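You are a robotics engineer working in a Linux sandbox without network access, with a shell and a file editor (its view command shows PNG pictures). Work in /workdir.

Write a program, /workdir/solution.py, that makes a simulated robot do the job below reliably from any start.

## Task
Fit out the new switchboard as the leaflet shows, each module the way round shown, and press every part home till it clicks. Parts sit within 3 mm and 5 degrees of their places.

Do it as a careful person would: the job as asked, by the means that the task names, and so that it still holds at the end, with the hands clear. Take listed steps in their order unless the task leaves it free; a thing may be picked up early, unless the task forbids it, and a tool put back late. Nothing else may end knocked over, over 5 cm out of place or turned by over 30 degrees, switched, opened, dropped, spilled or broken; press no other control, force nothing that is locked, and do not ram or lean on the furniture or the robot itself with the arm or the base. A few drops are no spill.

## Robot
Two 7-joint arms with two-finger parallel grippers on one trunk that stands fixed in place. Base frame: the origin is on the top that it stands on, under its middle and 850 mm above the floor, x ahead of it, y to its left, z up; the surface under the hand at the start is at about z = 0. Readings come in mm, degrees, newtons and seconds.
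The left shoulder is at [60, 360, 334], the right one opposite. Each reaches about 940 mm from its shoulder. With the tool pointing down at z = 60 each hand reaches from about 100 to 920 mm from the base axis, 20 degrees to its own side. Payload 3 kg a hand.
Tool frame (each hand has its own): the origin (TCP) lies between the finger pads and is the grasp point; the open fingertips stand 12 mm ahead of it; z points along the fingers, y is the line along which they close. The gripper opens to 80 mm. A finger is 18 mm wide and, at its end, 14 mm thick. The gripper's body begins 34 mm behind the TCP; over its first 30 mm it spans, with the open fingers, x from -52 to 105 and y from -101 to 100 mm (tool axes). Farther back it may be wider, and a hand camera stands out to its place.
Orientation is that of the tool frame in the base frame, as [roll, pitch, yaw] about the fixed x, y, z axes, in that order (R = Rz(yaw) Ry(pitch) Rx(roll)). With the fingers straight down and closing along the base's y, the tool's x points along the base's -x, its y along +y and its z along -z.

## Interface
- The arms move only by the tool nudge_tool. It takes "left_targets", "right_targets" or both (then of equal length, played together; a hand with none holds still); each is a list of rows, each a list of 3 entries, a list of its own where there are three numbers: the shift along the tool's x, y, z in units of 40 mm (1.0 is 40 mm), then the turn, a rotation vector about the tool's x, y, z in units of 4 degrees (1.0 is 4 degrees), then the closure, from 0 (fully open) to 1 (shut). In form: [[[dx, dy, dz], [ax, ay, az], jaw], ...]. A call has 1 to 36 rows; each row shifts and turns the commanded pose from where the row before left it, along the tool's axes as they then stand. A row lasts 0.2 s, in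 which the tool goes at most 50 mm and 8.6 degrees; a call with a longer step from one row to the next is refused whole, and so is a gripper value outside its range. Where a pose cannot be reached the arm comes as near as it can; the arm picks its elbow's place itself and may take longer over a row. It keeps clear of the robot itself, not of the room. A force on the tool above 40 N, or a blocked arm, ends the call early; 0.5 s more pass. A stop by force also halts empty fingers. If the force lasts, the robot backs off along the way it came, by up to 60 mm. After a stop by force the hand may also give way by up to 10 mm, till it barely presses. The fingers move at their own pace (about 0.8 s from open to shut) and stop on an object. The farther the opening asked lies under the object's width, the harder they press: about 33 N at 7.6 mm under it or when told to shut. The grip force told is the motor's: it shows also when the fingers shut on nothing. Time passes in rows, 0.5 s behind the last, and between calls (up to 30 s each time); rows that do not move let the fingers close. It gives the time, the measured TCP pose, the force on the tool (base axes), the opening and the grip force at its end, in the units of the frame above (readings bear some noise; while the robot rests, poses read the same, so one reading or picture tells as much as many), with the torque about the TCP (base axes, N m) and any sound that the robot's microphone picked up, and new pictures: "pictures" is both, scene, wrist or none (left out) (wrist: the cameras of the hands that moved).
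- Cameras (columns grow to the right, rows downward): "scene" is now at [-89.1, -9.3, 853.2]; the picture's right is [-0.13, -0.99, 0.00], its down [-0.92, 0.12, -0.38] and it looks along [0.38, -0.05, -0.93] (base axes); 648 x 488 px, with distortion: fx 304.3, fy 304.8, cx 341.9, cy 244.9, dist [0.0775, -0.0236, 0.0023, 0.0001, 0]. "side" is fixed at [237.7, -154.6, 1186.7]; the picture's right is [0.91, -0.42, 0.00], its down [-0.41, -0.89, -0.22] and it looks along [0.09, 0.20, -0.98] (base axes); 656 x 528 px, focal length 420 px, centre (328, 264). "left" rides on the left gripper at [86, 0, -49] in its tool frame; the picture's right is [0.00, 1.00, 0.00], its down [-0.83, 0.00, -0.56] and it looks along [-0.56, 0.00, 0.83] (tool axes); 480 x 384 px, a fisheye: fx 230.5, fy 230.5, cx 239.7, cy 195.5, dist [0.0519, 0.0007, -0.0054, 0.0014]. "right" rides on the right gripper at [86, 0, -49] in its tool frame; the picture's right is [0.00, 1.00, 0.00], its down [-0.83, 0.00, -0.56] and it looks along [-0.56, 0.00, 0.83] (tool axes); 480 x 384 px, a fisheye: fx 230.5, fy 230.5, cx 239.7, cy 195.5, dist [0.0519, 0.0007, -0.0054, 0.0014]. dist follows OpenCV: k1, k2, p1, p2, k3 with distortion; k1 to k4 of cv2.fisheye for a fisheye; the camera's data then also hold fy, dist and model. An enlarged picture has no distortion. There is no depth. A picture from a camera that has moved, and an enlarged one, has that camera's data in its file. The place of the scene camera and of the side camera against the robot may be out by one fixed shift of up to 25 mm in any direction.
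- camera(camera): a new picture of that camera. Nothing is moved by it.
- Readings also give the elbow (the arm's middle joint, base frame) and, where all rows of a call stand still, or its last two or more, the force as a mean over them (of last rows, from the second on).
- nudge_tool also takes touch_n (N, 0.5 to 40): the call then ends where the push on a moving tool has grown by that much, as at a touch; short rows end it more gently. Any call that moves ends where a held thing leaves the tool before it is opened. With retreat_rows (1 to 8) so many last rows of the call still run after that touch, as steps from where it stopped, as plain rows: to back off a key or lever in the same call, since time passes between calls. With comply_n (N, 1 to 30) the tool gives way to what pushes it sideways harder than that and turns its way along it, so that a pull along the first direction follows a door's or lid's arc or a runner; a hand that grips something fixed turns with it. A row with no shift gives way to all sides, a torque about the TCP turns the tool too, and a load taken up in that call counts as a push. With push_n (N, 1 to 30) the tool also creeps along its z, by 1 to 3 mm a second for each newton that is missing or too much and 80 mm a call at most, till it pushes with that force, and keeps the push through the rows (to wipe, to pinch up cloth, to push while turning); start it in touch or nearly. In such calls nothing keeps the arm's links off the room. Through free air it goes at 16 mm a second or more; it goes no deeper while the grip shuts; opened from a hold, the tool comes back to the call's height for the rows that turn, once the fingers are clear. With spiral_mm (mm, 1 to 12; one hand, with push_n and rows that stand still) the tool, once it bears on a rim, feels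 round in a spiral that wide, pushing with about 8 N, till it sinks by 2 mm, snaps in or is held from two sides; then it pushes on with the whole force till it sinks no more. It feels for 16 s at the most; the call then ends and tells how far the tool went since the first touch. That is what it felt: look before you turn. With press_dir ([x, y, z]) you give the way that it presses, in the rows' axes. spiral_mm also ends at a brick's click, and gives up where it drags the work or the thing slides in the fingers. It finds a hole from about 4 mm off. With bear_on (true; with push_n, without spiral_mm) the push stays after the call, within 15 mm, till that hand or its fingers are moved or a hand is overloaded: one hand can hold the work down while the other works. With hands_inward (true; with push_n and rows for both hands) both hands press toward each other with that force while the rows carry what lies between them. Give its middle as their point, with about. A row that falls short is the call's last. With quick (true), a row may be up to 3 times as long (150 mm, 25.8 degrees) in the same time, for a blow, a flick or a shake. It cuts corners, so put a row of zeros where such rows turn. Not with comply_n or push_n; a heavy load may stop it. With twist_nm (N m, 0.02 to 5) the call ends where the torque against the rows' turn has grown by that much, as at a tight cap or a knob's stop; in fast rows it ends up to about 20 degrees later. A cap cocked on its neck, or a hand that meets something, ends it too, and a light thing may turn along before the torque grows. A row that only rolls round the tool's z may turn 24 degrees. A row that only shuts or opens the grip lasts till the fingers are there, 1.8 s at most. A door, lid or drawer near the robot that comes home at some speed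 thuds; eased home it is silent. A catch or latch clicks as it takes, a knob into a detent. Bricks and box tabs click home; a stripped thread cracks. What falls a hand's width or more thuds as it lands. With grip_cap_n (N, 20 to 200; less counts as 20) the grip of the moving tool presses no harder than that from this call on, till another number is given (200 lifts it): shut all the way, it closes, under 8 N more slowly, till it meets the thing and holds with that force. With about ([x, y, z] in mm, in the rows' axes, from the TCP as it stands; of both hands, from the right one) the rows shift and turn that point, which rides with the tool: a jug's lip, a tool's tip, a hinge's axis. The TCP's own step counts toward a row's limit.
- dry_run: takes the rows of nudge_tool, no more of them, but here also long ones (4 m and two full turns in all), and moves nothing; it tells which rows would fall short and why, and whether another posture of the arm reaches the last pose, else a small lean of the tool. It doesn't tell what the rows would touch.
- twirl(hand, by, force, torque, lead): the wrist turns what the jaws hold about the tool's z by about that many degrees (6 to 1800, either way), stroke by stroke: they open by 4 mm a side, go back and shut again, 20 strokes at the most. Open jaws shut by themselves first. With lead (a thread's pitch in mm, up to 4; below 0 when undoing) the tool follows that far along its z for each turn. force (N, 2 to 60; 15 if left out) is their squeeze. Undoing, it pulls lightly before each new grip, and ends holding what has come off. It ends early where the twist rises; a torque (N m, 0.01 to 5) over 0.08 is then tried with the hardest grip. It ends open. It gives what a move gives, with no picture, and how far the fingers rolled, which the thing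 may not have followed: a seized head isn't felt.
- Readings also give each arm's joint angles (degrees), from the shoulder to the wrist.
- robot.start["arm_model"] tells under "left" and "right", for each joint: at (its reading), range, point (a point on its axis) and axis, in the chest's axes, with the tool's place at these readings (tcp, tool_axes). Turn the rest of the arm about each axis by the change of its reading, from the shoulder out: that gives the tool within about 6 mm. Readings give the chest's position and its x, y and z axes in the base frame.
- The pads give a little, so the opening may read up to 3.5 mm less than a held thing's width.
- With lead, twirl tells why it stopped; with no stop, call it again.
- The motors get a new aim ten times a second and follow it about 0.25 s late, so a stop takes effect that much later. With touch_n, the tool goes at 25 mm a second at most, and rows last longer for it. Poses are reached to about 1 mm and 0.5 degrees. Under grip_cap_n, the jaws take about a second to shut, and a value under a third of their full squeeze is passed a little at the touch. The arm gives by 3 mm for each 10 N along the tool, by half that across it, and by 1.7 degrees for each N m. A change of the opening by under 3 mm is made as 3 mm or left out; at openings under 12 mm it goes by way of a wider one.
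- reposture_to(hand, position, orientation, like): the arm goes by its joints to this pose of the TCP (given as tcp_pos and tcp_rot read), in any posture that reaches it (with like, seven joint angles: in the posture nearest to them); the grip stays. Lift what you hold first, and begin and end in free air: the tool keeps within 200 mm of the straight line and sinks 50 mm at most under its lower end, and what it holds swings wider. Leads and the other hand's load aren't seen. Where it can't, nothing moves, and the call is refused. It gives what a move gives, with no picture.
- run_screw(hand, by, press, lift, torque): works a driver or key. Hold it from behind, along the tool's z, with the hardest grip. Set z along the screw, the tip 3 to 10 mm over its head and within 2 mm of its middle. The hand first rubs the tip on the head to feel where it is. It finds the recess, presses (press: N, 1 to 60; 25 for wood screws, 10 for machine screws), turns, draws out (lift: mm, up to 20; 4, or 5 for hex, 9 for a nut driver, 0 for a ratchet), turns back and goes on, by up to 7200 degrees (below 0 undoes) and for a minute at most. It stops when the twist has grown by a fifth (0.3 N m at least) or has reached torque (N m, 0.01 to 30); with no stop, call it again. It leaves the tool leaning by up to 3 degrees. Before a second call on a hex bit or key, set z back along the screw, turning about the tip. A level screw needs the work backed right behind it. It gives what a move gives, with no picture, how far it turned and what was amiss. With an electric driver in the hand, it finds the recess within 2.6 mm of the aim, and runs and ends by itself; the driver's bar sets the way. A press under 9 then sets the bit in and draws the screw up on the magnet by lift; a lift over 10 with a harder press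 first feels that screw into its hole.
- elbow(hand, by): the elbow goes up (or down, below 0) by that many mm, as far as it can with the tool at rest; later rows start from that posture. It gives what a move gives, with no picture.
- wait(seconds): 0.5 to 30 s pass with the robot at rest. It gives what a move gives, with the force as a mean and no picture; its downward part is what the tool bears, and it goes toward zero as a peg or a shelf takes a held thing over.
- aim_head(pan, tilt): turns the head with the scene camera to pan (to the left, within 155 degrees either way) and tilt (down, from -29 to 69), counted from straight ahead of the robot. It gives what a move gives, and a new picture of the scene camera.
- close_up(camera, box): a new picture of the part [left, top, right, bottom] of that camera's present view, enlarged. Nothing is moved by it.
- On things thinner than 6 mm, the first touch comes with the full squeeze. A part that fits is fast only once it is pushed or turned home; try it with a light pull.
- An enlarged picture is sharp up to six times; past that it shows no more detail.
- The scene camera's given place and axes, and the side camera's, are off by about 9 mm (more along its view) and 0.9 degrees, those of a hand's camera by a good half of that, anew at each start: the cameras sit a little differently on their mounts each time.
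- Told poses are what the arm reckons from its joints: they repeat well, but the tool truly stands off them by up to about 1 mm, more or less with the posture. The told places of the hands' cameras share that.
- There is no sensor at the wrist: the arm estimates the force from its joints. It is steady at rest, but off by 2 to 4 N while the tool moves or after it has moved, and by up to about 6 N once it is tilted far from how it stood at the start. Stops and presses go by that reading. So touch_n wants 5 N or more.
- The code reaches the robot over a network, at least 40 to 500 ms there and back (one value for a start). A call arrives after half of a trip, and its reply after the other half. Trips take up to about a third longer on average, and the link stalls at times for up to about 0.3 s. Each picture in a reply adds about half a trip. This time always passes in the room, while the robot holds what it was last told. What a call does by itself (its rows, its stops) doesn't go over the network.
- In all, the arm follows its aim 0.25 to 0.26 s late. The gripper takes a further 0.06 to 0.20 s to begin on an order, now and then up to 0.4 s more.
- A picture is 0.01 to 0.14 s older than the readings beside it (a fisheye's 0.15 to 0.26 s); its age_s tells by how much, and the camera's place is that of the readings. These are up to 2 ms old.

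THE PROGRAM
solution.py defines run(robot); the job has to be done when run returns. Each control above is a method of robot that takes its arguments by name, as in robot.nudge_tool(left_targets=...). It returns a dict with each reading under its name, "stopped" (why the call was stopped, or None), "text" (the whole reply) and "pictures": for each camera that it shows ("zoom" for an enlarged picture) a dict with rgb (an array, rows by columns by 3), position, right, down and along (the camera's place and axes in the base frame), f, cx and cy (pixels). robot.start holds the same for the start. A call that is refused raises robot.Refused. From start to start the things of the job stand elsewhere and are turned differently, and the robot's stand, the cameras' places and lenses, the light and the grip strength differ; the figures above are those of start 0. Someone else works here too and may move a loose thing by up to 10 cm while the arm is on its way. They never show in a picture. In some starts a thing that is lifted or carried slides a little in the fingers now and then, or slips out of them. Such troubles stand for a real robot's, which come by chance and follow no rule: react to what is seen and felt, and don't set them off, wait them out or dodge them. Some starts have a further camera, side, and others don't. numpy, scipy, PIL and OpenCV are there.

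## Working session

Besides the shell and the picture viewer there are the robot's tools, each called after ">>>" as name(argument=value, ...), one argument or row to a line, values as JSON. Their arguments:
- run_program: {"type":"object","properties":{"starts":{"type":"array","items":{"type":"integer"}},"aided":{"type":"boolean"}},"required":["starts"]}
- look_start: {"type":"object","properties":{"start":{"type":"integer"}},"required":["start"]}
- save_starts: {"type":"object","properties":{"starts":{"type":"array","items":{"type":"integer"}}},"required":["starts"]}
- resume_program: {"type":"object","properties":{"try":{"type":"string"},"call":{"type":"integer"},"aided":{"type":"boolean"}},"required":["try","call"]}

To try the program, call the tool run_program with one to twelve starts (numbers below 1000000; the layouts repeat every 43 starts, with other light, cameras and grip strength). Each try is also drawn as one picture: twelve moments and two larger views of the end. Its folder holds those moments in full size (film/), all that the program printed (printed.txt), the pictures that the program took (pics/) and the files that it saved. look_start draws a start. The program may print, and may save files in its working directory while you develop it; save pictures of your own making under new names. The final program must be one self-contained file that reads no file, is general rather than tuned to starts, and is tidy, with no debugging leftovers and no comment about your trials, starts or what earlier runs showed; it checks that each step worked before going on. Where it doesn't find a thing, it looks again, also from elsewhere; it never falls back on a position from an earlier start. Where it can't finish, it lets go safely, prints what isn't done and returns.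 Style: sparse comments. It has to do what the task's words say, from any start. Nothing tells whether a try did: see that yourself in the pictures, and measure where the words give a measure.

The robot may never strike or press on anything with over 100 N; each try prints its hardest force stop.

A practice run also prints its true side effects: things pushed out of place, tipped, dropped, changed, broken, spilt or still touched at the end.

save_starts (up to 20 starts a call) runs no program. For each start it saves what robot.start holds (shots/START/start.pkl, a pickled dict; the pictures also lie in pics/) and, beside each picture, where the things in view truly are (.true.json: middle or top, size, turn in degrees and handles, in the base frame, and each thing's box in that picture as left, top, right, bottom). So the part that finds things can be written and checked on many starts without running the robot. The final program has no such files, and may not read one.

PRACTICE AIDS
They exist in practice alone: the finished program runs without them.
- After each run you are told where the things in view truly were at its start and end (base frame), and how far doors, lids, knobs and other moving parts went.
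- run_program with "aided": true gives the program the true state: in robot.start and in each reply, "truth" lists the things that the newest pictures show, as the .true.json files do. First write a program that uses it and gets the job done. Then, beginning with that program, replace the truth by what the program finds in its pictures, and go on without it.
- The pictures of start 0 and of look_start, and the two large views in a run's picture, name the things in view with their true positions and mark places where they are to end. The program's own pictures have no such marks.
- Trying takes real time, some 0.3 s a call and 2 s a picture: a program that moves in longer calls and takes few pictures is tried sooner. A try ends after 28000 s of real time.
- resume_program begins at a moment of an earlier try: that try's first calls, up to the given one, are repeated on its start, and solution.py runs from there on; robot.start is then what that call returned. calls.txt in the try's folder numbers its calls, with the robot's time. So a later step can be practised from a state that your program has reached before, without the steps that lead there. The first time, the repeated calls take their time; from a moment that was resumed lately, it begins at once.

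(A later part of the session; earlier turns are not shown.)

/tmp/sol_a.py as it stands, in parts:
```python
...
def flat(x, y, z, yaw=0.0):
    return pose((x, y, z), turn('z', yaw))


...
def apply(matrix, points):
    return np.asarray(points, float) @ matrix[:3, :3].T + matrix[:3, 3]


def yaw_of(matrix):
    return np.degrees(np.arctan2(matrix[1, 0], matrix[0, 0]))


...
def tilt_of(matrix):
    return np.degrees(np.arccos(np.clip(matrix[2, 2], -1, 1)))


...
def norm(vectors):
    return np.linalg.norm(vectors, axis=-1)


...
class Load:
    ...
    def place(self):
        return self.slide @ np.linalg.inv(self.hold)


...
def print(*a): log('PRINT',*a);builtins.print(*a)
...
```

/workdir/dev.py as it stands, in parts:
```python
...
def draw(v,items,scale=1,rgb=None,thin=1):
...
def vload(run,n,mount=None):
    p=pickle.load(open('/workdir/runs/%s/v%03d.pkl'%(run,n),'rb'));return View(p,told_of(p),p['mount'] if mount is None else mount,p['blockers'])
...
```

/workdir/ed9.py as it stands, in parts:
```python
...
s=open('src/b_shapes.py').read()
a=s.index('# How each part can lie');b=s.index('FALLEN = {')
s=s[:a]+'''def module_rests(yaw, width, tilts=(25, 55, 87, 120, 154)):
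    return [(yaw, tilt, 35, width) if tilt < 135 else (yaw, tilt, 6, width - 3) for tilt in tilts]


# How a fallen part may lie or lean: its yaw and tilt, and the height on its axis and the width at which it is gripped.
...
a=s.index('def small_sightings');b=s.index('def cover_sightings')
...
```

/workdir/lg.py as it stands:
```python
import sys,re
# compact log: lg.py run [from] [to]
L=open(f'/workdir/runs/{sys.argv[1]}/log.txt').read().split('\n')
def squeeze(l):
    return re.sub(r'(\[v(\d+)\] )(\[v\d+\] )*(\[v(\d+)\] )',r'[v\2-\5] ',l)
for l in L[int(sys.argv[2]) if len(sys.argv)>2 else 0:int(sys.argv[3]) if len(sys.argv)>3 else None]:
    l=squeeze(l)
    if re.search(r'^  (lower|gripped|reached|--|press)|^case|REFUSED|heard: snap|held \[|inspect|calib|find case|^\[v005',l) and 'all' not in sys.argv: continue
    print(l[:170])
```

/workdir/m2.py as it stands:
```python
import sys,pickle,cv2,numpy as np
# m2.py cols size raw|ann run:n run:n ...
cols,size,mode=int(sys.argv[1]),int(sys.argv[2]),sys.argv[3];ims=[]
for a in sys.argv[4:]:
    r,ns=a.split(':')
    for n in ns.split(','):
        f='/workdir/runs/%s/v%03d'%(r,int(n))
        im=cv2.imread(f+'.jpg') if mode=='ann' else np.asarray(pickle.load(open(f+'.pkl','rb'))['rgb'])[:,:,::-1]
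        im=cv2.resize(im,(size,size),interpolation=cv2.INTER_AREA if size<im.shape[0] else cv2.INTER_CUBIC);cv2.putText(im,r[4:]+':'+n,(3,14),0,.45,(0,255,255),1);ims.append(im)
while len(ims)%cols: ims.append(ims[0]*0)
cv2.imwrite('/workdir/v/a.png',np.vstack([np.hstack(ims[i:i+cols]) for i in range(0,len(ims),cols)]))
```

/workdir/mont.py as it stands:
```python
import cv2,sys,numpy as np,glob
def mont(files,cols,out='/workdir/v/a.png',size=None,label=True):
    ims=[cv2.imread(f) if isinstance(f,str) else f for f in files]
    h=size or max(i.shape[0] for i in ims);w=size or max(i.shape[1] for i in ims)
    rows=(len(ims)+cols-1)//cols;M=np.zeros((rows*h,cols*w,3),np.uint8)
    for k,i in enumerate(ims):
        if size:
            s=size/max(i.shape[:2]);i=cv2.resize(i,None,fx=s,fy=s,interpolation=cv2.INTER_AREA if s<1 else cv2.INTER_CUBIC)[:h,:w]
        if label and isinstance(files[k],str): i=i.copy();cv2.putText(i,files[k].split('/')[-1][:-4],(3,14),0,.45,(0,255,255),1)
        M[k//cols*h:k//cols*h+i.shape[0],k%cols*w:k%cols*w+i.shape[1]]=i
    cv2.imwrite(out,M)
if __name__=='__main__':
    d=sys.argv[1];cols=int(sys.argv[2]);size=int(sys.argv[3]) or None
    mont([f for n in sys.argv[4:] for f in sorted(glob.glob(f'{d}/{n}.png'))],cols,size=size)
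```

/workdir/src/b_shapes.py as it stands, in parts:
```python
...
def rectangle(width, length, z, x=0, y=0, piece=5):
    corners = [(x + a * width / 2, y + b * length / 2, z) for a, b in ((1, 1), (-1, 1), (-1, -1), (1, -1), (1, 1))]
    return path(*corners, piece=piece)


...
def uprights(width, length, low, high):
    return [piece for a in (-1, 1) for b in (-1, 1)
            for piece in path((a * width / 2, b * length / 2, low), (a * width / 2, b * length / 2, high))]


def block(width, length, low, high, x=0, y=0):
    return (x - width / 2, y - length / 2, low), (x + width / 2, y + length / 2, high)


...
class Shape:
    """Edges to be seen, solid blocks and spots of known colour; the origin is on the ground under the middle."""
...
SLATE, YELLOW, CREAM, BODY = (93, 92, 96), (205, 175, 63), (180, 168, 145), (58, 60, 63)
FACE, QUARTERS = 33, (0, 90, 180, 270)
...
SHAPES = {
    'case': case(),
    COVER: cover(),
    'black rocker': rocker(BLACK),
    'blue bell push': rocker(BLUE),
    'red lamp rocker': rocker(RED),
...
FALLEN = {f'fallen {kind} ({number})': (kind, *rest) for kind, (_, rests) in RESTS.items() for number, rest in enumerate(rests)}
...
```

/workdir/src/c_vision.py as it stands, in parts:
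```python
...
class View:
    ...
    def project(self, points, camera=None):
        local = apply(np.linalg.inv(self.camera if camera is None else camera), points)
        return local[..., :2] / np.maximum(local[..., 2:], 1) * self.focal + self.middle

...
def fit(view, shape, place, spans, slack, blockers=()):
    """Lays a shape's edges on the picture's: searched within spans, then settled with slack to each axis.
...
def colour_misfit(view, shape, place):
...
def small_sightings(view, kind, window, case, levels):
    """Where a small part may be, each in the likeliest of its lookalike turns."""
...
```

```bash
cd /workdir; for s in 6 9 14; do echo "#### $s"; python3 lg.py 039_start$s | cut -c1-150; done
```

```text
#### 6
===== blank module 0 t 48.9 call 30
[v008] close blank module [238.5  300.99   4.  ] 87.6 sup 0.88 ev 22 cost 397 hold 90
DROPPED 46
===== blank module 1 t 106.2 call 62
[v018-037] close fallen blank module (5) [427.94 894.49   3.81] -0.5 sup 0.53 ev 6 cost 1056 hold 179
[v038] close fallen blank module (5) [400.77 895.64   4.24] 0.4 sup 0.52 ev 6 cost 74323 hold 0
close blank module [457.99 894.7   -0.  ] 90.3 sup 0.44 ev 0 cost 72103 hold -90
close blank module [434.81 894.52   0.  ] 90.2 sup 0.37 ev -1 cost 71749 hold -90
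[v039] close blank module [414.92 892.63   4.  ] 90.1 sup 0.39 ev -1 cost 56 hold -90
close blank module [369.85 892.66  -0.  ] 90.4 sup 0.37 ev -2 cost 56 hold -90
[v040-049] close fallen blank module (0) [336.84 236.97   0.08] -2.3 sup 0.55 ev 5 cost 142160 hold 0
[v050]   lower end [0.09 0.34 0.31] [-0.2  0.5  0. ]
PRINT fetch: the fallen blank module (0) is not between the fingers
[v051] close fallen blank module (0) [336.97 236.8    0.09] -2.2 sup 0.54 ev 5 cost 142492 hold 180
[v052]   lower end [-0.1 -0.2 -0.5] [0.8 0.9 1.3]
PRINT fetch: the fallen blank module (0) is not between the fingers
[v053] close fallen blank module (5) [235.46 219.88  -1.04] 178.1 sup 0.63 ev 10 cost 158 hold 0
[v054-055] close fallen blank module (0) [338.47 235.97   4.07] -2.3 sup 0.52 ev 4 cost 5146 hold 0
[v056]   lower end [-0.01  0.11 -0.47] [2.5 2.1 0.7]
PRINT fetch: the fallen blank module (0) is not between the fingers
===== white outlet 0 t 687.2 call 236
[v057] close white outlet [309.2  237.69   4.  ] -92.3 sup 0.88 ev 50 cost 124 hold 90
DROPPED 66
===== white outlet 1 t 725.3 call 260
[v058-067] close fallen white outlet (2) [363.65 609.94   4.63] 88.8 sup 0.62 ev 23 cost 157625 hold 0
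[v068]   lower end [-0.14 -0.09  0.06] [0.  1.9 1.3]
stand up fallen white outlet (2) 84 375 686 True -40.9
[v069] close fallen white outlet (2) [365.61 708.23   1.  ] 58.9 sup 0.50 ev 11 cost 51 hold 0
[v070] close fallen white outlet (2) [367.34 710.57   0.48] 56.9 sup 0.70 ev 30 cost 25 hold 0
[v071]   lower end [ 0.13  0.17 -0.05] [0.  2.4 1.4]
stand up fallen white outlet (2) 83 375 566 True -40.9
[v072] close fallen white outlet (2) [377.09 593.93   0.72] 88.7 sup 0.58 ev 17 cost 21159 hold 0
[v073] close fallen white outlet (2) [377.77 596.4    0.47] 87.8 sup 0.57 ev 18 cost 97461 hold 0
[v074]   lower end [0.4  0.2  0.39] [1.3 2.4 0.8]
stand up fallen white outlet (2) 84 375 686 True -40.9
[v075] close fallen white outlet (2) [369.   708.87   0.33] 35.3 sup 0.64 ev 25 cost 136 hold 0
[v076] close fallen white outlet (2) [369.97 708.9    0.63] 34.5 sup 0.69 ev 27 cost 131 hold 0
[v077]   lower end [0.42 0.1  0.79] [0.  1.6 1.7]
stand up fallen white outlet (2) 83 375 566 True -40.7
PRINT fetch: the white outlet does not stay upright
[v078] close fallen white outlet (2) [376.18 599.39   0.64] 96.4 sup 0.61 ev 21 cost 130487 hold 0
[v079] close fallen white outlet (2) [377.4  600.27   4.46] 95.2 sup 0.61 ev 22 cost 120728 hold 0
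[v080]   lower end [-0.22  0.21  0.32] [0.3 0.8 0.7]
stand up fallen white outlet (2) 84 375 686 True -41.1
[v081] close white outlet [363.38 695.39   0.  ] -6.7 sup 0.73 ev 40 cost 7 hold -90
close fallen white outlet (1) [349.08 644.56   1.79] -98.7 sup 0.53 ev 8 cost 28 hold -1
[v082-092] close white outlet [363.59 694.88   0.  ] -6.5 sup 0.76 ev 38 cost 5 hold -90
DROPPED 48
===== white outlet 2 t 1251.9 call 462
[v093-102] close fallen white outlet (1) [363.78 601.09  -0.04] 88.3 sup 0.69 ev 28 cost 143235 hold 0
[v103]   lower end [-0.29  0.11  0.06] [ 1.1 -0.4 -0.7]
stand up fallen white outlet (1) 66 375 686 True -37.9
[v104] close fallen white outlet (2) [388.02 684.01   0.86] 53.2 sup 0.51 ev 12 cost 119 hold 0
close fallen white outlet (5) [343.76 641.1    9.65] -178.4 sup 0.50 ev 7 cost 137598 hold 1
[v105] close fallen white outlet (2) [389.83 686.08   0.46] 51.8 sup 0.70 ev 29 cost 98 hold 0
[v106]   lower end [0.2  0.08 0.45] [ 0.6 -0.8  2. ]
stand up fallen white outlet (2) 83 375 566 True -40.5
[v107] close fallen white outlet (2) [369.77 602.13   4.35] 90.5 sup 0.75 ev 23 cost 150813 hold 0
[v108] close fallen white outlet (2) [369.13 600.31   4.39] 91.5 sup 0.56 ev 17 cost 156304 hold 0
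[v109]   lower end [0.15 0.1  0.02] [2.8 1.2 1.9]
stand up fallen white outlet (2) 86 375 686 True -41.5
[v110] close fallen white outlet (2) [364.26 717.19   4.32] 73.8 sup 0.51 ev 12 cost 52 hold 0
[v111] close fallen white outlet (2) [364.1  725.1    0.91] 74.7 sup 0.62 ev 23 cost 25 hold 0
[v112]   lower end [-0.03 -0.15  0.35] [0.5 1.6 1.6]
stand up fallen white outlet (2) 84 375 566 True -40.3
PRINT fetch: the white outlet does not stay upright
[v113] close fallen white outlet (2) [381.59 551.65  -0.01] -127.9 sup 0.75 ev 33 cost 76 hold 0
[v114] close fallen white outlet (2) [382.71 551.71   0.13] -128.3 sup 0.69 ev 31 cost 155216 hold 0
[v115]   lower end [ 0.17 -0.19  0.67] [ 0.7  0.7 -0.6]
stand up fallen white outlet (2) 87 375 606 True -41.9
[v116-117] close white outlet [392.74 584.12   0.  ] 159.6 sup 0.61 ev 31 cost 38 hold 0
[v118] close white outlet [391.85 584.25   0.  ] 159.8 sup 0.68 ev 32 cost 17 hold 0
DROPPED 57
===== white outlet 3 t 1702.2 call 648
[v119-128] close fallen white outlet (2) [358.42 607.34   0.18] 104.2 sup 0.77 ev 33 cost 155463 hold 0
[v129]   lower end [ 0.02 -0.02  0.12] [0.7 1.  1. ]
stand up fallen white outlet (2) 86 375 686 True -41.5
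[v130] close fallen white outlet (2) [406.31 681.74  -0.  ] -0.7 sup 0.65 ev 26 cost 1030 hold -180
[v131] close fallen white outlet (2) [406.81 680.99   0.7 ] -0.6 sup 0.73 ev 24 cost 1056 hold -180
[v132]   lower end [ 0.03 -0.16 -0.32] [1.7 1.8 0.5]
stand up fallen white outlet (2) 83 375 566 False -34.2
[v133-143] close fallen white outlet (2) [376.01 583.34   0.73] -91.1 sup 0.63 ev 24 cost 67 hold 0
[v144]   lower end [-0.33 -0.14  0.21] [3.1 2.3 0.2]
stand up fallen white outlet (2) 84 375 686 True -40.6
[v145] close fallen white outlet (2) [363.85 715.95   4.29] 72.2 sup 0.51 ev 12 cost 52 hold 0
[v146] close fallen white outlet (2) [363.7  724.68   0.65] 73.6 sup 0.65 ev 26 cost 25 hold 0
[v147] close fallen white outlet (2) [364.6  724.98   0.7 ] 73.3 sup 0.67 ev 28 cost 25 hold 0
[v148]   lower end [ 0.19 -0.25  0.39] [1.2 2.5 0.8]
stand up fallen white outlet (2) 83 375 566 True -40.4
PRINT fetch: the white outlet does not stay upright
[v149] close white outlet [400.38 572.93   0.  ] -156.9 sup 0.89 ev 62 cost 37 hold 0
[v150] close white outlet [400.83 573.05   0.  ] -157.0 sup 0.75 ev 37 cost 16 hold 0
Traceback (most recent call last):
  File "solution.py", line 1567, in run
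    try: _probe(_Counting(robot))
         ~~~~~~^^^^^^^^^^^^^^^^^^
  File "solution.py", line 1549, in _probe
    seat=dict(STEPS)[kind];home=[p for p in job.seen if p.kind==kind][0].place;job.plan_searches(kind)
                                ~~~~~~~~~~~~~~~~~~~~~~~~~~~~~~~~~~~~~^^^
IndexError: list index out of range


#### 9
===== blank module 0 t 55.7 call 30
[v008] close blank module [239.13 296.83   4.  ] 86.0 sup 0.91 ev 24 cost 217 hold 90
DROPPED 59
===== blank module 1 t 115.2 call 60
[v018-037] close fallen blank module (0) [409.94 884.62   1.35] -88.8 sup 0.61 ev 8 cost 159004 hold 1
[v038]   lower end [-0.09 -0.05 -0.42] [ 0.5 -0.3  1.6]
PRINT fetch: the fallen blank module (0) is not between the fingers
[v039] close fallen blank module (5) [449.66 893.71   2.11] -178.8 sup 0.54 ev 6 cost 271 hold 1
close blank module [402.69 891.98   0.  ] -89.4 sup 0.39 ev -1 cost 56 hold -90
[v040] close fallen blank module (5) [427.08 894.2    3.86] 0.3 sup 0.51 ev 5 cost 74903 hold 180
close blank module [459.88 893.08  -0.  ] 90.3 sup 0.48 ev 2 cost 71615 hold -90
[v041] close fallen blank module (5) [402.54 893.59   3.4 ] 0.0 sup 0.51 ev 4 cost 74339 hold 0
close blank module [457.59 892.51  -0.  ] 90.3 sup 0.46 ev 1 cost 72895 hold -90
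close blank module [437.07 892.23   4.  ] 90.1 sup 0.40 ev 0 cost 83 hold -90
[v042] close blank module [413.36 891.86   4.  ] 90.1 sup 0.42 ev 0 cost 72059 hold -90
close blank module [387.09 891.89   0.  ] 90.3 sup 0.35 ev -2 cost 55 hold -90
[v043-052] close fallen blank module (0) [335.75 229.     0.12] -4.1 sup 0.57 ev 4 cost 140344 hold 0
[v053]   lower end [ 0.14  0.06 -0.37] [ 0.6 -1.2  2.2]
PRINT fetch: the fallen blank module (0) is not between the fingers
[v054] close fallen blank module (0) [335.68 228.85   0.12] -4.2 sup 0.52 ev 3 cost 143182 hold 180
[v055]   lower end [ 0.3  -0.13  0.02] [-0.7 -1.9  2.4]
PRINT fetch: the fallen blank module (0) is not between the fingers
===== white outlet 0 t 744.5 call 247
[v056] close white outlet [308.31 231.61   4.  ] -93.9 sup 0.69 ev 33 cost 106 hold -90
DROPPED 66
===== white outlet 1 t 793.1 call 272
[v057-103] close fallen white outlet (2) [358.02 600.41   0.71] 88.5 sup 0.51 ev 13 cost 47 hold 0
[v104]   lower end [ 0.3  -0.41  0.65] [-0.8  1.2  2.7]
stand up fallen white outlet (2) 84 375 680 True -40.4
[v105-115] close fallen white outlet (2) [373.38 699.04   0.7 ] 55.7 sup 0.63 ev 24 cost 24 hold 0
[v116]   lower end [-0.2  -0.04  0.16] [ 0.3 -0.2  2.7]
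stand up fallen white outlet (2) 84 375 560 True -40.4
[v117] close fallen white outlet (2) [372.94 595.44   0.74] 87.0 sup 0.54 ev 13 cost 69 hold 0
[v118] close fallen white outlet (2) [374.37 595.84   0.77] 87.4 sup 0.54 ev 16 cost 41 hold 0
[v119]   lower end [-0.    0.12  0.3 ] [0.5 0.  2.5]
stand up fallen white outlet (2) 84 375 600 True -41.0
[v120] close white outlet [380.17 607.15   0.  ] -155.2 sup 0.81 ev 53 cost 30 hold 90
[v121] close white outlet [380.33 606.99   0.  ] -155.3 sup 0.81 ev 44 cost 22 hold 90
DROPPED 69
===== white outlet 2 t 1481.0 call 476
[v122-149] close fallen white outlet (0) [436.22 871.94  -1.55] -88.3 sup 0.51 ev 5 cost inf hold 1
[v150-168] close fallen white outlet (2) [360.1  598.33   0.76] 90.3 sup 0.51 ev 14 cost 48 hold 0
[v169]   lower end [-0.06 -0.13  0.39] [ 0.4 -0.3  1.6]
stand up fallen white outlet (2) 84 375 680 True -40.4
[v170-180] close fallen white outlet (2) [352.54 720.33   0.74] 65.0 sup 0.61 ev 24 cost 24 hold 0
[v181]   lower end [ 0.01 -0.03  0.41] [1.4 0.5 2.7]
stand up fallen white outlet (2) 84 375 560 True -40.6
[v182] close white outlet [392.97 564.71   0.  ] -148.8 sup 0.78 ev 49 cost 41 hold 0
[v183] close white outlet [393.07 564.94   0.  ] -149.0 sup 0.76 ev 39 cost 23 hold 0
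DROPPED 60
===== white outlet 3 t 2068.3 call 642
[v184-193] close fallen white outlet (2) [360.07 605.98   0.28] 89.7 sup 0.68 ev 25 cost 142225 hold 0
[v194]   lower end [-0.57  0.33 -0.25] [-0.2 -0.2  0.9]
stand up fallen white outlet (2) 87 375 680 True -41.9
[v195-196] close fallen white outlet (2) [384.72 705.87   0.6 ] 93.4 sup 0.61 ev 21 cost 86 hold 0
[v197] close fallen white outlet (2) [385.38 705.17   0.19] 93.7 sup 0.68 ev 30 cost 145249 hold 0
[v198]   lower end [-0.44 -0.15 -0.22] [-0.6  0.7  1.7]
stand up fallen white outlet (2) 87 375 560 True -41.9
[v199-210] close fallen white outlet (2) [375.51 593.7    0.2 ] 86.2 sup 0.72 ev 35 cost 145572 hold 0
[v211]   lower end [ 0.13 -0.4   1.11] [-0.1 -0.3  1.5]
stand up fallen white outlet (2) 86 375 600 True -41.3
[v212] close fallen white outlet (0) [388.48 568.06   1.74] -47.5 sup 0.80 ev 22 cost 58 hold 1
[v213] close white outlet [382.92 573.84   0.  ] 131.7 sup 0.64 ev 31 cost 43 hold -90
[v214] close white outlet [382.92 574.83   0.  ] 131.7 sup 0.70 ev 33 cost 30 hold -90
===== fan regulator 0 t 2538.5 call 807
[v215] close fan regulator [314.21 311.51   4.  ] -93.9 sup 0.84 ev 48 cost 95 hold -90
DROPPED 74
===== fan regulator 1 t 2580.9 call 829
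[v216-225] close fallen fan regulator (2) [361.2  591.17   1.1 ] 104.3 sup 0.59 ev 19 cost 68 hold 0
[v226]   lower end [-0.16 -0.34  0.18] [0.2 0.6 1. ]
stand up fallen fan regulator (2) 84 375 680 True -40.4
[v227] close fallen fan regulator (1) [386.64 723.07   1.4 ] 74.1 sup 0.60 ev 18 cost 55 hold 0
close fallen fan regulator (2) [377.25 702.82   1.04] 75.8 sup 0.52 ev 13 cost 152883 hold 0
[v228] close fallen fan regulator (2) [379.94 702.71   0.62] 74.6 sup 0.57 ev 19 cost 43 hold 0
[v229] close fallen fan regulator (2) [379.55 702.29   0.6 ] 74.5 sup 0.58 ev 20 cost 40 hold 0
[v230]   lower end [0.26 0.09 1.18] [-0.8 -1.   0.6]
stand up fallen fan regulator (2) 84 375 560 True -41.3
[v231] close fallen fan regulator (2) [369.83 598.32   0.97] 95.4 sup 0.52 ev 12 cost 158821 hold 0
[v232] close fallen fan regulator (2) [365.86 598.69   3.41] 94.2 sup 0.58 ev 16 cost 158804 hold 0
[v233]   lower end [-0.14 -0.14  0.86] [ 0.8 -0.6  1.6]
stand up fallen fan regulator (2) 85 375 680 True -41.8
[v234] close fallen fan regulator (2) [384.61 702.84   4.04] 94.8 sup 0.52 ev 14 cost 146351 hold 0
close fallen fan regulator (0) [385.39 724.05   1.45] 94.1 sup 0.51 ev 9 cost 159723 hold 0
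[v235] close fallen fan regulator (2) [386.96 709.57   4.91] 98.1 sup 0.58 ev 21 cost 38 hold 0
[v236]   lower end [0.19 0.14 0.73] [ 0.1 -0.8  1.4]
stand up fallen fan regulator (2) 84 375 560 True -40.8
PRINT fetch: the fan regulator does not stay upright
[v237] close fan regulator [402.25 560.42   0.  ] 27.0 sup 0.80 ev 52 cost 49 hold 180
[v238] close fan regulator [402.38 560.47   0.  ] 27.0 sup 0.78 ev 41 cost 30 hold 180
DROPPED 55
===== fan regulator 2 t 3008.1 call 989
[v239-248] close fallen fan regulator (2) [358.91 613.01   4.75] 90.2 sup 0.70 ev 32 cost 52 hold 0
[v249]   lower end [-0.18 -0.37  0.26] [ 0.1 -0.1  1.8]
stand up fallen fan regulator (2) 69 375 680 True -35.5
[v250-260] close fallen fan regulator (2) [423.33 656.08   0.62] 15.5 sup 0.65 ev 19 cost 1096 hold -180
[v261]   lower end [ 0.16 -0.11 -0.34] [-1.1  0.9  1.5]
stand up fallen fan regulator (2) 83 375 560 False -34.1
[v262] close fallen fan regulator (3) [377.52 536.52   5.01] 90.8 sup 0.65 ev 19 cost 44 hold 0
[v263] close fallen fan regulator (2) [375.05 572.04   0.85] -90.9 sup 0.56 ev 15 cost 82 hold 0
[v264] close fallen fan regulator (2) [375.3  571.52   0.95] -91.4 sup 0.56 ev 18 cost 81 hold 0
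[v265]   lower end [-0.15 -0.29  0.64] [-0.7 -0.1  1. ]
stand up fallen fan regulator (2) 83 375 560 True -41.0
[v266] close fan regulator [355.7  570.15   0.  ] 144.7 sup 0.80 ev 55 cost 75 hold 90
[v267] close fan regulator [355.73 570.28   0.  ] 144.8 sup 0.83 ev 49 cost 64 hold 90
===== green cap 0 t 3353.0 call 1115
[v268] close green cap [385.66 386.24   4.  ] -93.0 sup 0.65 ev 26 cost 123 hold -90
DROPPED 61
===== green cap 1 t 3398.2 call 1139
[v278] close fallen green cap (7) [416.26 579.84   0.99] 37.1 sup 0.70 ev 29 cost 255 hold -180
[v279]   lower end [0.03 0.03 0.14] [-0.3 -0.7  1.6]
stand up fallen green cap (7) 177 375 560 True -20.4
[v280-363] PRINT fetch: no green cap is to be seen within reach
[v364-390] PRINT fetch: no green cap is to be seen within reach
PRINT fetch: no green cap is to be seen within reach

#### 14
===== blank module 0 t 44.8 call 28
[v008] close blank module [234.14 288.68   4.  ] 88.5 sup 0.86 ev 24 cost 204 hold 90
DROPPED 52
===== blank module 1 t 99.7 call 59
[v009-018] close fallen blank module (7) [359.15 596.62  -0.28] 90.2 sup 0.79 ev 32 cost 51 hold 0
[v019]   lower end [0.28 0.   0.13] [-0.1 -0.4  1.6]
stand up fallen blank module (7) 84 375 674 True -40.2
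[v020] close blank module [375.15 666.65   0.  ] 0.3 sup 0.75 ev 19 cost 32 hold -90
[v021] close blank module [374.95 666.44  -0.  ] 0.2 sup 0.82 ev 20 cost 5 hold -90
DROPPED 68
===== blank module 2 t 263.8 call 118
[v022-031] close blank module [360.   556.01  -0.  ] -0.5 sup 0.82 ev 20 cost 66 hold -90
DROPPED 49
===== blank module 3 t 364.3 call 150
[v032-041] close fallen blank module (7) [357.41 605.48  -0.29] 94.1 sup 0.79 ev 32 cost 50 hold 0
[v042]   lower end [ 0.09 -0.42  0.24] [ 0.6 -0.3  1.1]
stand up fallen blank module (7) 84 375 674 True -40.1
[v043] close blank module [375.28 666.92   0.  ] 179.5 sup 0.74 ev 19 cost 32 hold -90
[v044] close blank module [374.93 666.45  -0.  ] 179.5 sup 0.83 ev 20 cost 5 hold -90
===== white outlet 0 t 558.6 call 222
[v045] close white outlet [306.87 227.41   4.  ] -91.4 sup 0.81 ev 41 cost 106 hold 90
DROPPED 69
===== white outlet 1 t 598.2 call 246
[v046-055] close fallen white outlet (2) [355.67 608.28   0.64] 74.5 sup 0.74 ev 36 cost 40 hold 0
[v056]   lower end [-0.26  0.15  0.77] [2.6 1.1 2.4]
stand up fallen white outlet (2) 83 375 674 True -40.8
[v057] close white outlet [374.93 664.99   0.  ] -0.6 sup 0.82 ev 44 cost 5 hold -90
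[v058] close white outlet [374.79 665.07   0.  ] -0.6 sup 0.78 ev 41 cost 5 hold -90
DROPPED 46
===== white outlet 2 t 782.0 call 302
[v068] close white outlet [356.23 565.25   0.  ] 19.5 sup 0.82 ev 45 cost 75 hold 0
DROPPED 61
===== white outlet 3 t 879.4 call 338
[v069-078] close fallen white outlet (2) [356.71 598.25   0.25] 85.8 sup 0.83 ev 45 cost 47 hold 0
[v079]   lower end [-0.51  0.04  0.91] [-0.5 -0.5  2.8]
stand up fallen white outlet (2) 86 375 674 True -41.6
[v080] close white outlet [374.09 666.33   0.  ] 90.1 sup 0.82 ev 44 cost 32 hold 90
[v081] close white outlet [374.98 666.02   0.  ] 90.1 sup 0.74 ev 37 cost 5 hold 90
===== fan regulator 0 t 1047.5 call 401
[v082] close fan regulator [308.01 307.47   4.  ] -91.3 sup 0.85 ev 51 cost 92 hold 90
DROPPED 58
===== fan regulator 1 t 1088.7 call 423
[v083-092] close fallen fan regulator (2) [361.01 603.62   1.02] 89.8 sup 0.64 ev 27 cost 52 hold 0
[v093]   lower end [0.32 0.21 0.81] [-0.6 -1.5  1.6]
PRINT fetch: the fallen fan regulator (2) is not between the fingers
[v094-131] close fallen fan regulator (2) [335.85 558.06   1.02] 88.8 sup 0.64 ev 27 cost 118 hold 0
[v132]   lower end [0.36 0.11 0.11] [-0.6 -0.5  2.8]
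stand up fallen fan regulator (2) 84 375 634 True -40.8
[v133] close fan regulator [376.67 627.01   0.  ] -0.5 sup 0.79 ev 43 cost 13 hold -90
DROPPED 59
===== fan regulator 2 t 1513.3 call 563
[v134-143] close fallen fan regulator (2) [360.35 603.14   1.09] 90.1 sup 0.64 ev 26 cost 52 hold 0
[v144]   lower end [-0.25  0.04  0.01] [ 0.6 -0.7  1.8]
stand up fallen fan regulator (2) 84 375 674 True -40.7
[v145] close fan regulator [374.29 667.78  -0.  ] 179.7 sup 0.79 ev 46 cost 7 hold 90
===== green cap 0 t 1666.9 call 621
[v146] close green cap [375.81 386.56   4.  ] -91.1 sup 0.72 ev 35 cost 129 hold -90
DROPPED 65
===== green cap 1 t 1709.6 call 646
[v156] close fallen green cap (7) [395.22 511.23   0.9 ] 31.2 sup 0.65 ev 24 cost 120 hold -180
[v157]   lower end [-0.31  0.07  0.25] [ 0.2 -1.6  2.1]
stand up fallen green cap (7) 176 375 554 True -20.8
[v158] close fallen green cap (7) [384.42 507.81   0.46] -12.6 sup 0.56 ev 14 cost 107 hold -180
[v159] close fallen green cap (7) [381.7  507.93   0.88] 51.7 sup 0.66 ev 24 cost 68 hold 0
[v160]   lower end [ 0.59 -0.1   0.17] [0.5 0.2 3. ]
stand up fallen green cap (7) 176 375 554 True -20.7
[v161] close fallen green cap (4) [361.36 537.97   1.82] -76.2 sup 0.62 ev 19 cost 95 hold 0
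[v162] close fallen green cap (4) [359.06 536.51   0.49] -65.0 sup 0.67 ev 26 cost 81 hold 0
[v163]   lower end [0.1  0.35 0.13] [ 1.  -1.   2.9]
stand up fallen green cap (4) 129 375 554 True -18.5
[v164] close green cap [369.8  563.36  -0.  ] 80.8 sup 0.69 ev 32 cost 43 hold -90
[v165] close green cap [370.95 563.28   0.  ] 78.8 sup 0.74 ev 37 cost 40 hold -90
DROPPED 60
===== green cap 2 t 2086.9 call 785
[v166-175] close fallen green cap (5) [360.55 602.5    0.45] 74.8 sup 0.59 ev 19 cost 48 hold 0
[v176]   lower end [-0.56 -0.21  0.61] [ 0.7 -1.6  2.9]
stand up fallen green cap (5) 116 375 594 True -18.4
[v177] close green cap [365.14 602.35  -0.  ] 27.5 sup 0.75 ev 36 cost 41 hold -90
[v178] close green cap [364.91 602.28   0.  ] 28.7 sup 0.73 ev 35 cost 23 hold -90
```

```bash
cd /workdir && python3 lg.py 039_start6 0 999 all | cut -c1-190 | sed -n '/white outlet 1/,/v078/p'; python3 lg.py 039_start14 0 999 all | cut -c1-190 | sed -n '/white outlet 1/,/v058/p'; sed -n 280,300p runs/039_start6/calls.txt | cut -c1-200
```

```text
===== white outlet 1 t 725.3 call 260
[v058-067] close fallen white outlet (2) [363.65 609.94   4.63] 88.8 sup 0.62 ev 23 cost 157625 hold 0
[v068]   lower end [-0.14 -0.09  0.06] [0.  1.9 1.3]
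  gripped 44.5 33.6
stand up fallen white outlet (2) 84 375 686 True -40.9
  lower end [-0.1  -0.19 34.7 ] [1.  0.8 0.2]
[v069] close fallen white outlet (2) [365.61 708.23   1.  ] 58.9 sup 0.50 ev 11 cost 51 hold 0
[v070] close fallen white outlet (2) [367.34 710.57   0.48] 56.9 sup 0.70 ev 30 cost 25 hold 0
[v071]   lower end [ 0.13  0.17 -0.05] [0.  2.4 1.4]
  gripped 44.5 34.1
stand up fallen white outlet (2) 83 375 566 True -40.9
  lower end [ 0.1  -0.19 25.49] [ 2.   2.6 -0.9]
[v072] close fallen white outlet (2) [377.09 593.93   0.72] 88.7 sup 0.58 ev 17 cost 21159 hold 0
[v073] close fallen white outlet (2) [377.77 596.4    0.47] 87.8 sup 0.57 ev 18 cost 97461 hold 0
[v074]   lower end [0.4  0.2  0.39] [1.3 2.4 0.8]
  gripped 44.5 33.9
stand up fallen white outlet (2) 84 375 686 True -40.9
  lower end [ 0.2  -0.39 33.66] [2.5 1.2 0.4]
[v075] close fallen white outlet (2) [369.   708.87   0.33] 35.3 sup 0.64 ev 25 cost 136 hold 0
[v076] close fallen white outlet (2) [369.97 708.9    0.63] 34.5 sup 0.69 ev 27 cost 131 hold 0
[v077]   lower end [0.42 0.1  0.79] [0.  1.6 1.7]
  gripped 44.5 34.1
stand up fallen white outlet (2) 83 375 566 True -40.7
  lower end [ 0.1   0.11 25.63] [ 0.3  2.  -0.6]
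PRINT fetch: the white outlet does not stay upright
[v078] close fallen white outlet (2) [376.18 599.39   0.64] 96.4 sup 0.61 ev 21 cost 130487 hold 0
===== white outlet 1 t 598.2 call 246
[v046-055] close fallen white outlet (2) [355.67 608.28   0.64] 74.5 sup 0.74 ev 36 cost 40 hold 0
[v056]   lower end [-0.26  0.15  0.77] [2.6 1.1 2.4]
  gripped 44.5 40.8
stand up fallen white outlet (2) 83 375 674 True -40.8
  lower end [-0.2  -0.29  0.88] [-1.6 -0.5  5. ]
[v057] close white outlet [374.93 664.99   0.  ] -0.6 sup 0.82 ev 44 cost 5 hold -90
[v058] close white outlet [374.79 665.07   0.  ] -0.6 sup 0.78 ev 41 cost 5 hold -90
280 823.3 s nudge_tool
281 826.6 s nudge_tool
282 828.1 s nudge_tool
283 830.2 s nudge_tool
284 832.0 s reposture_to
285 834.0 s reposture_to
286 836.1 s reposture_to
287 837.4 s reposture_to
288 841.0 s nudge_tool
289 843.3 s nudge_tool
290 844.8 s nudge_tool
291 846.3 s nudge_tool
292 847.1 s nudge_tool
293 850.6 s nudge_tool
294 852.3 s reposture_to
295 852.3 s close_up
296 861.6 s reposture_to
297 863.9 s reposture_to
298 865.2 s reposture_to
299 866.1 s reposture_to
300 866.1 s close_up
```

```bash
cd /workdir && python3 m2.py 4 400 ann 039_start6:67,69,70,72,18,37,49,53 039_start9:37,280,281,289
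```

```text
(no output)
```

View /workdir/v/a.png

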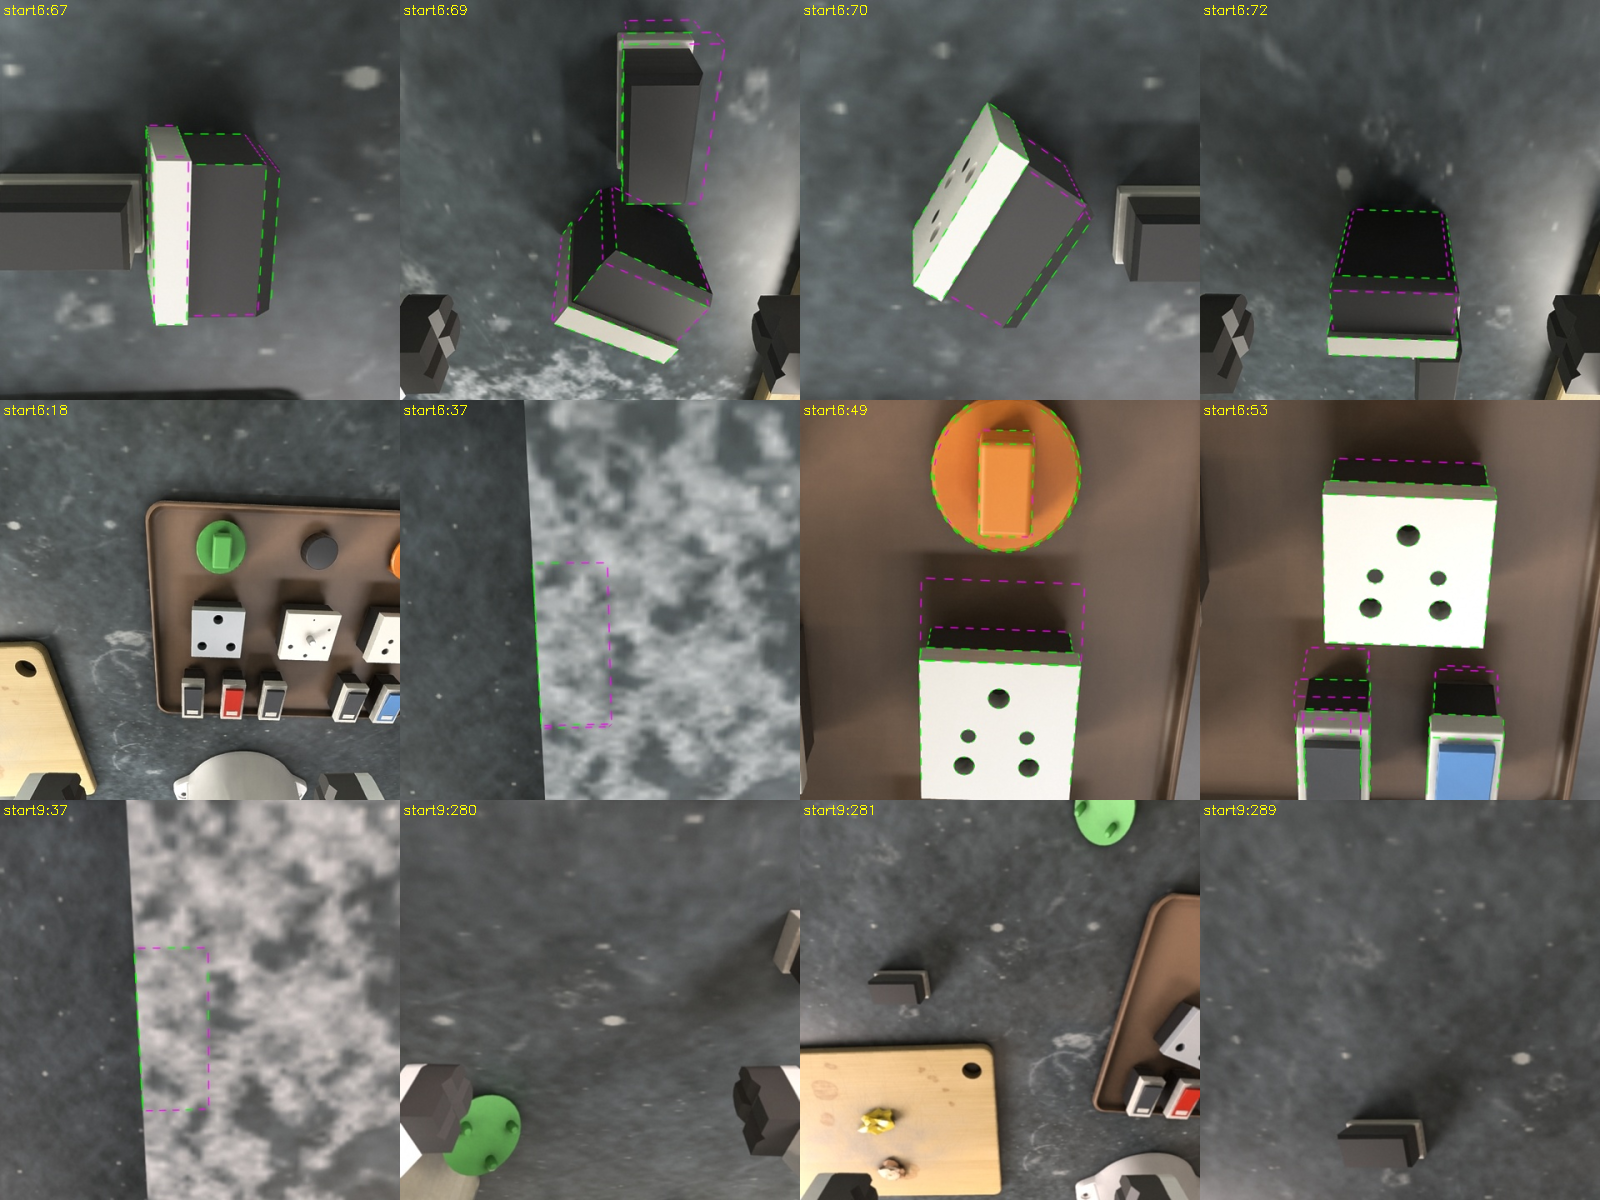

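```bash
cd /workdir && cat > t47.py <<'EOF'
from dev import *
far=flat(-500,0,0);ims=[]
for run,n,w in [('039_start6',15,(315,666,55)),('039_start6',17,(400,666,55)),('039_start6',69,(360,645,42)),('039_start6',70,(360,645,42)),('039_start9',15,(315,660,55)),('039_start9',17,(400,660,55)),('039_start9',289,(400,610,55)),('039_start9',281,(360,650,55))]:
    v=vload(run,n);c='blank module'
    r=sorted([s for f in FALLEN if FALLEN[f][0]==c and FALLEN[f][2]==180 for s in small_sightings(v,f,w,far,[0])],key=lambda s:-s.evidence)
    r=[s for s in r][:3]
    print(n,[(s.kind[-3:],s.place[:2,3].round().tolist(),round(yaw_of(s.place)),round(tilt_of(s.place@SHAPES[s.kind].attitude)),'%.2f %.0f m%.1f'%(s.support,s.evidence,colour_misfit(v,SHAPES[s.kind],s.place))) for s in r])
    im=draw(v,[(SHAPES[s.kind],s.place) for s in r[:1]]);p=v.project(np.array([360,648,15.])).astype(int)
    im=cv2.copyMakeBorder(im,600,600,600,600,0)[p[1]+450:p[1]+750,p[0]+450:p[0]+750];ims.append(cv2.resize(im,(400,400),interpolation=cv2.INTER_CUBIC))
cv2.imwrite('v/a.png',np.vstack([np.hstack(ims[:4]),np.hstack(ims[4:])]))
EOF
python3 t47.py
```

```text
15 [('(9)', [360.0, 651.0], -89, 180, '0.56 15 m0.2'), ('(9)', [314.0, 631.0], 91, 170, '-0.22 -15 m3.7'), ('(9)', [349.0, 641.0], -1, 171, '0.22 -16 m0.4')]
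17 [('(9)', [360.0, 651.0], -90, 180, '0.50 9 m0.2'), ('(9)', [350.0, 640.0], 1, 168, '0.34 -4 m0.2'), ('(9)', [383.0, 652.0], 89, 166, '0.25 -12 m0.8')]
69 [('(9)', [360.0, 651.0], -90, 178, '0.68 24 m0.2'), ('(9)', [360.0, 641.0], 91, 178, '0.48 6 m0.4'), ('(9)', [358.0, 662.0], 90, 174, '0.35 -3 m1.0')]
70 [('(9)', [361.0, 651.0], 90, 180, '0.72 15 m0.1'), ('(9)', [389.0, 653.0], 92, 168, '0.22 -7 m0.1'), ('(9)', [348.0, 662.0], -1, 172, '0.28 -10 m0.5')]
15 [('(9)', [357.0, 649.0], 88, 180, '0.48 8 m0.5'), ('(9)', [310.0, 628.0], -88, 178, '-0.21 -14 m3.5'), ('(9)', [309.0, 644.0], -91, 179, '-0.23 -16 m3.8')]
17 [('(9)', [357.0, 649.0], 87, 179, '0.43 4 m0.5'), ('(9)', [346.0, 639.0], 178, 160, '0.27 -9 m1.0'), ('(9)', [350.0, 639.0], 178, 168, '0.26 -10 m1.0')]
289 [('(9)', [353.0, 648.0], 90, 180, '0.40 0 m0.4'), ('(9)', [353.0, 648.0], 90, 180, '0.40 0 m0.4'), ('(9)', [377.0, 644.0], -92, 165, '0.13 -21 m0.6')]
281 [('(9)', [353.0, 648.0], -89, 179, '0.37 -2 m0.4'), ('(9)', [373.0, 638.0], 89, 169, '0.24 -12 m0.6'), ('(9)', [310.0, 627.0], -92, 172, '-0.21 -15 m3.5')]
```

View /workdir/v/a.png

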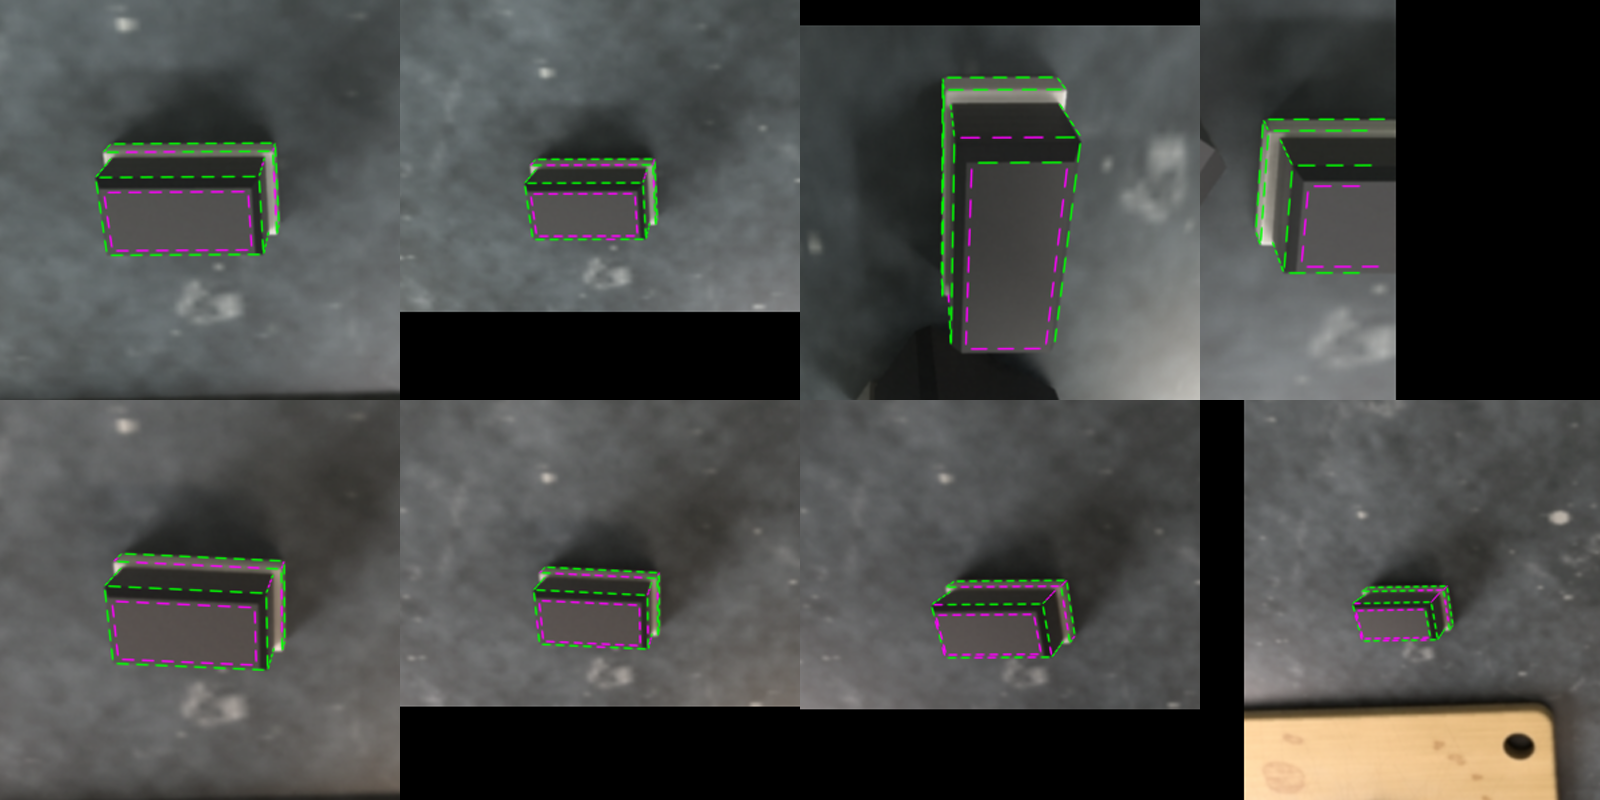

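```bash
cd /workdir && cat > t48.py <<'EOF'
from dev import *
far=flat(-500,0,0)
def mk(width,P):
    bx,by,fx,fy,zc,zh,z0=P
    body,foot=(width-bx,44-by),(width-fx,44-fy)
    edges=[*rectangle(width,44,FACE),*rectangle(width,44,zh),*uprights(width,44,zh,FACE),*rectangle(*body,zc),*rectangle(*body,zh),*uprights(*body,zc,zh-1),*rectangle(*foot,z0)]
    return edges,[block(width,44,zh,FACE),block(*body,zc,zh),block(*foot,z0,zc)]
items=[('039_start6',15,(360,651),'blank module'),('039_start6',69,(360,651),'blank module'),('039_start9',15,(357,649),'blank module'),('039_start14',18,(359,596),'blank module'),('039_start14',41,(357,605),'blank module'),
('039_start6',67,(363,610),'white outlet'),('039_start6',70,(367,710),'white outlet'),('039_start6',72,(377,594),'white outlet'),('039_start14',55,(355,608),'white outlet'),('039_start14',78,(356,598),'white outlet'),('039_start9',103,(358,600),'white outlet'),('039_start9',115,(373,699),'white outlet')]
D=[]
for run,n,xy,c in items:
    v=vload(run,n)
    s=max([s for f in FALLEN if FALLEN[f][0]==c and FALLEN[f][2] in(87,180) for s in small_sightings(v,f,(*xy,20),far,[0])],key=lambda s:s.evidence)
    D.append((v,s,21.7 if c[0]=='b' else 44.2))
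def score(P,out=None):
    tot=[]
    for v,s,w in D:
        sh=Shape(*mk(w,P),[((0,0,0),BODY)],attitude=SHAPES[s.kind].attitude)
        p,b=fit(v,sh,s.place,[1,1,1,0,0,0],[9,9,2,2,2,3]);tot.append(b.mean())
        if out is not None: out.append((v,sh,p));print(s.kind,p[:3,3],round(tilt_of(p@sh.attitude),1),round(b.mean(),2),round(apply(p,sh.edges)[...,2].min(),1))
    return np.mean(tot)
P=np.array([2.4,4.2,7.4,9.2,4,24,0.]);best=score(P);print(best)
for it in range(3):
    for i in range(7):
        for d in (-2,-1,-.5,-.25,.25,.5,1,2):
            Q=P.copy();Q[i]+=d;s=score(Q)
            if s>best+1e-3: best,P=s,Q
    print(P,best)
out=[];score(P,out);ims=[]
for v,sh,p in out:
    im=draw(v,[(sh,p)]);q=v.project(p[:3,3]+(0,0,18)).astype(int);r=int(42*v.focal/norm(v.camera[:3,3]-p[:3,3]))
    ims.append(cv2.resize(cv2.copyMakeBorder(im,600,600,600,600,0)[q[1]+600-r:q[1]+600+r,q[0]+600-r:q[0]+600+r],(380,380),interpolation=cv2.INTER_CUBIC))
cv2.imwrite('v/a.png',np.vstack([np.hstack(ims[i:i+4]) for i in (0,4,8)]))
EOF
python3 t48.py
```

```text
0.6860131110709786
[ 2.65  2.45  5.4   8.2   4.25 24.    0.25] 0.7490016070561215
[ 2.65  2.45  5.4   4.95  4.25 24.    0.25] 0.772435791422971
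[ 2.65  2.45  5.4   4.95  4.25 24.    0.25] 0.772435791422971
fallen blank module (9) [360.18 651.14   0.01] 178.6 0.67 -0.6
fallen blank module (9) [360.09 650.89   1.96] 178.2 0.72 1.2
fallen blank module (9) [356.88 649.31  -0.1 ] 178.8 0.64 -0.6
fallen blank module (7) [359.19 596.64   0.15] 83.6 0.84 -0.4
fallen blank module (7) [357.44 605.49   0.17] 83.6 0.83 -0.4
fallen white outlet (2) [362.12 610.31  -0.2 ] 83.3 0.79 -0.7
fallen white outlet (2) [367.05 710.68  -0.38] 83.4 0.83 -0.8
fallen white outlet (2) [377.36 597.39  -0.52] 81.1 0.71 -1.5
fallen white outlet (2) [355.23 608.32   0.04] 83.5 0.9 -0.4
fallen white outlet (2) [355.92 598.22   0.93] 86.3 0.79 1.0
fallen white outlet (2) [357.19 600.41  -0.11] 83.4 0.7 -0.7
fallen white outlet (2) [373.   699.21   0.1 ] 83.6 0.85 -0.3
```

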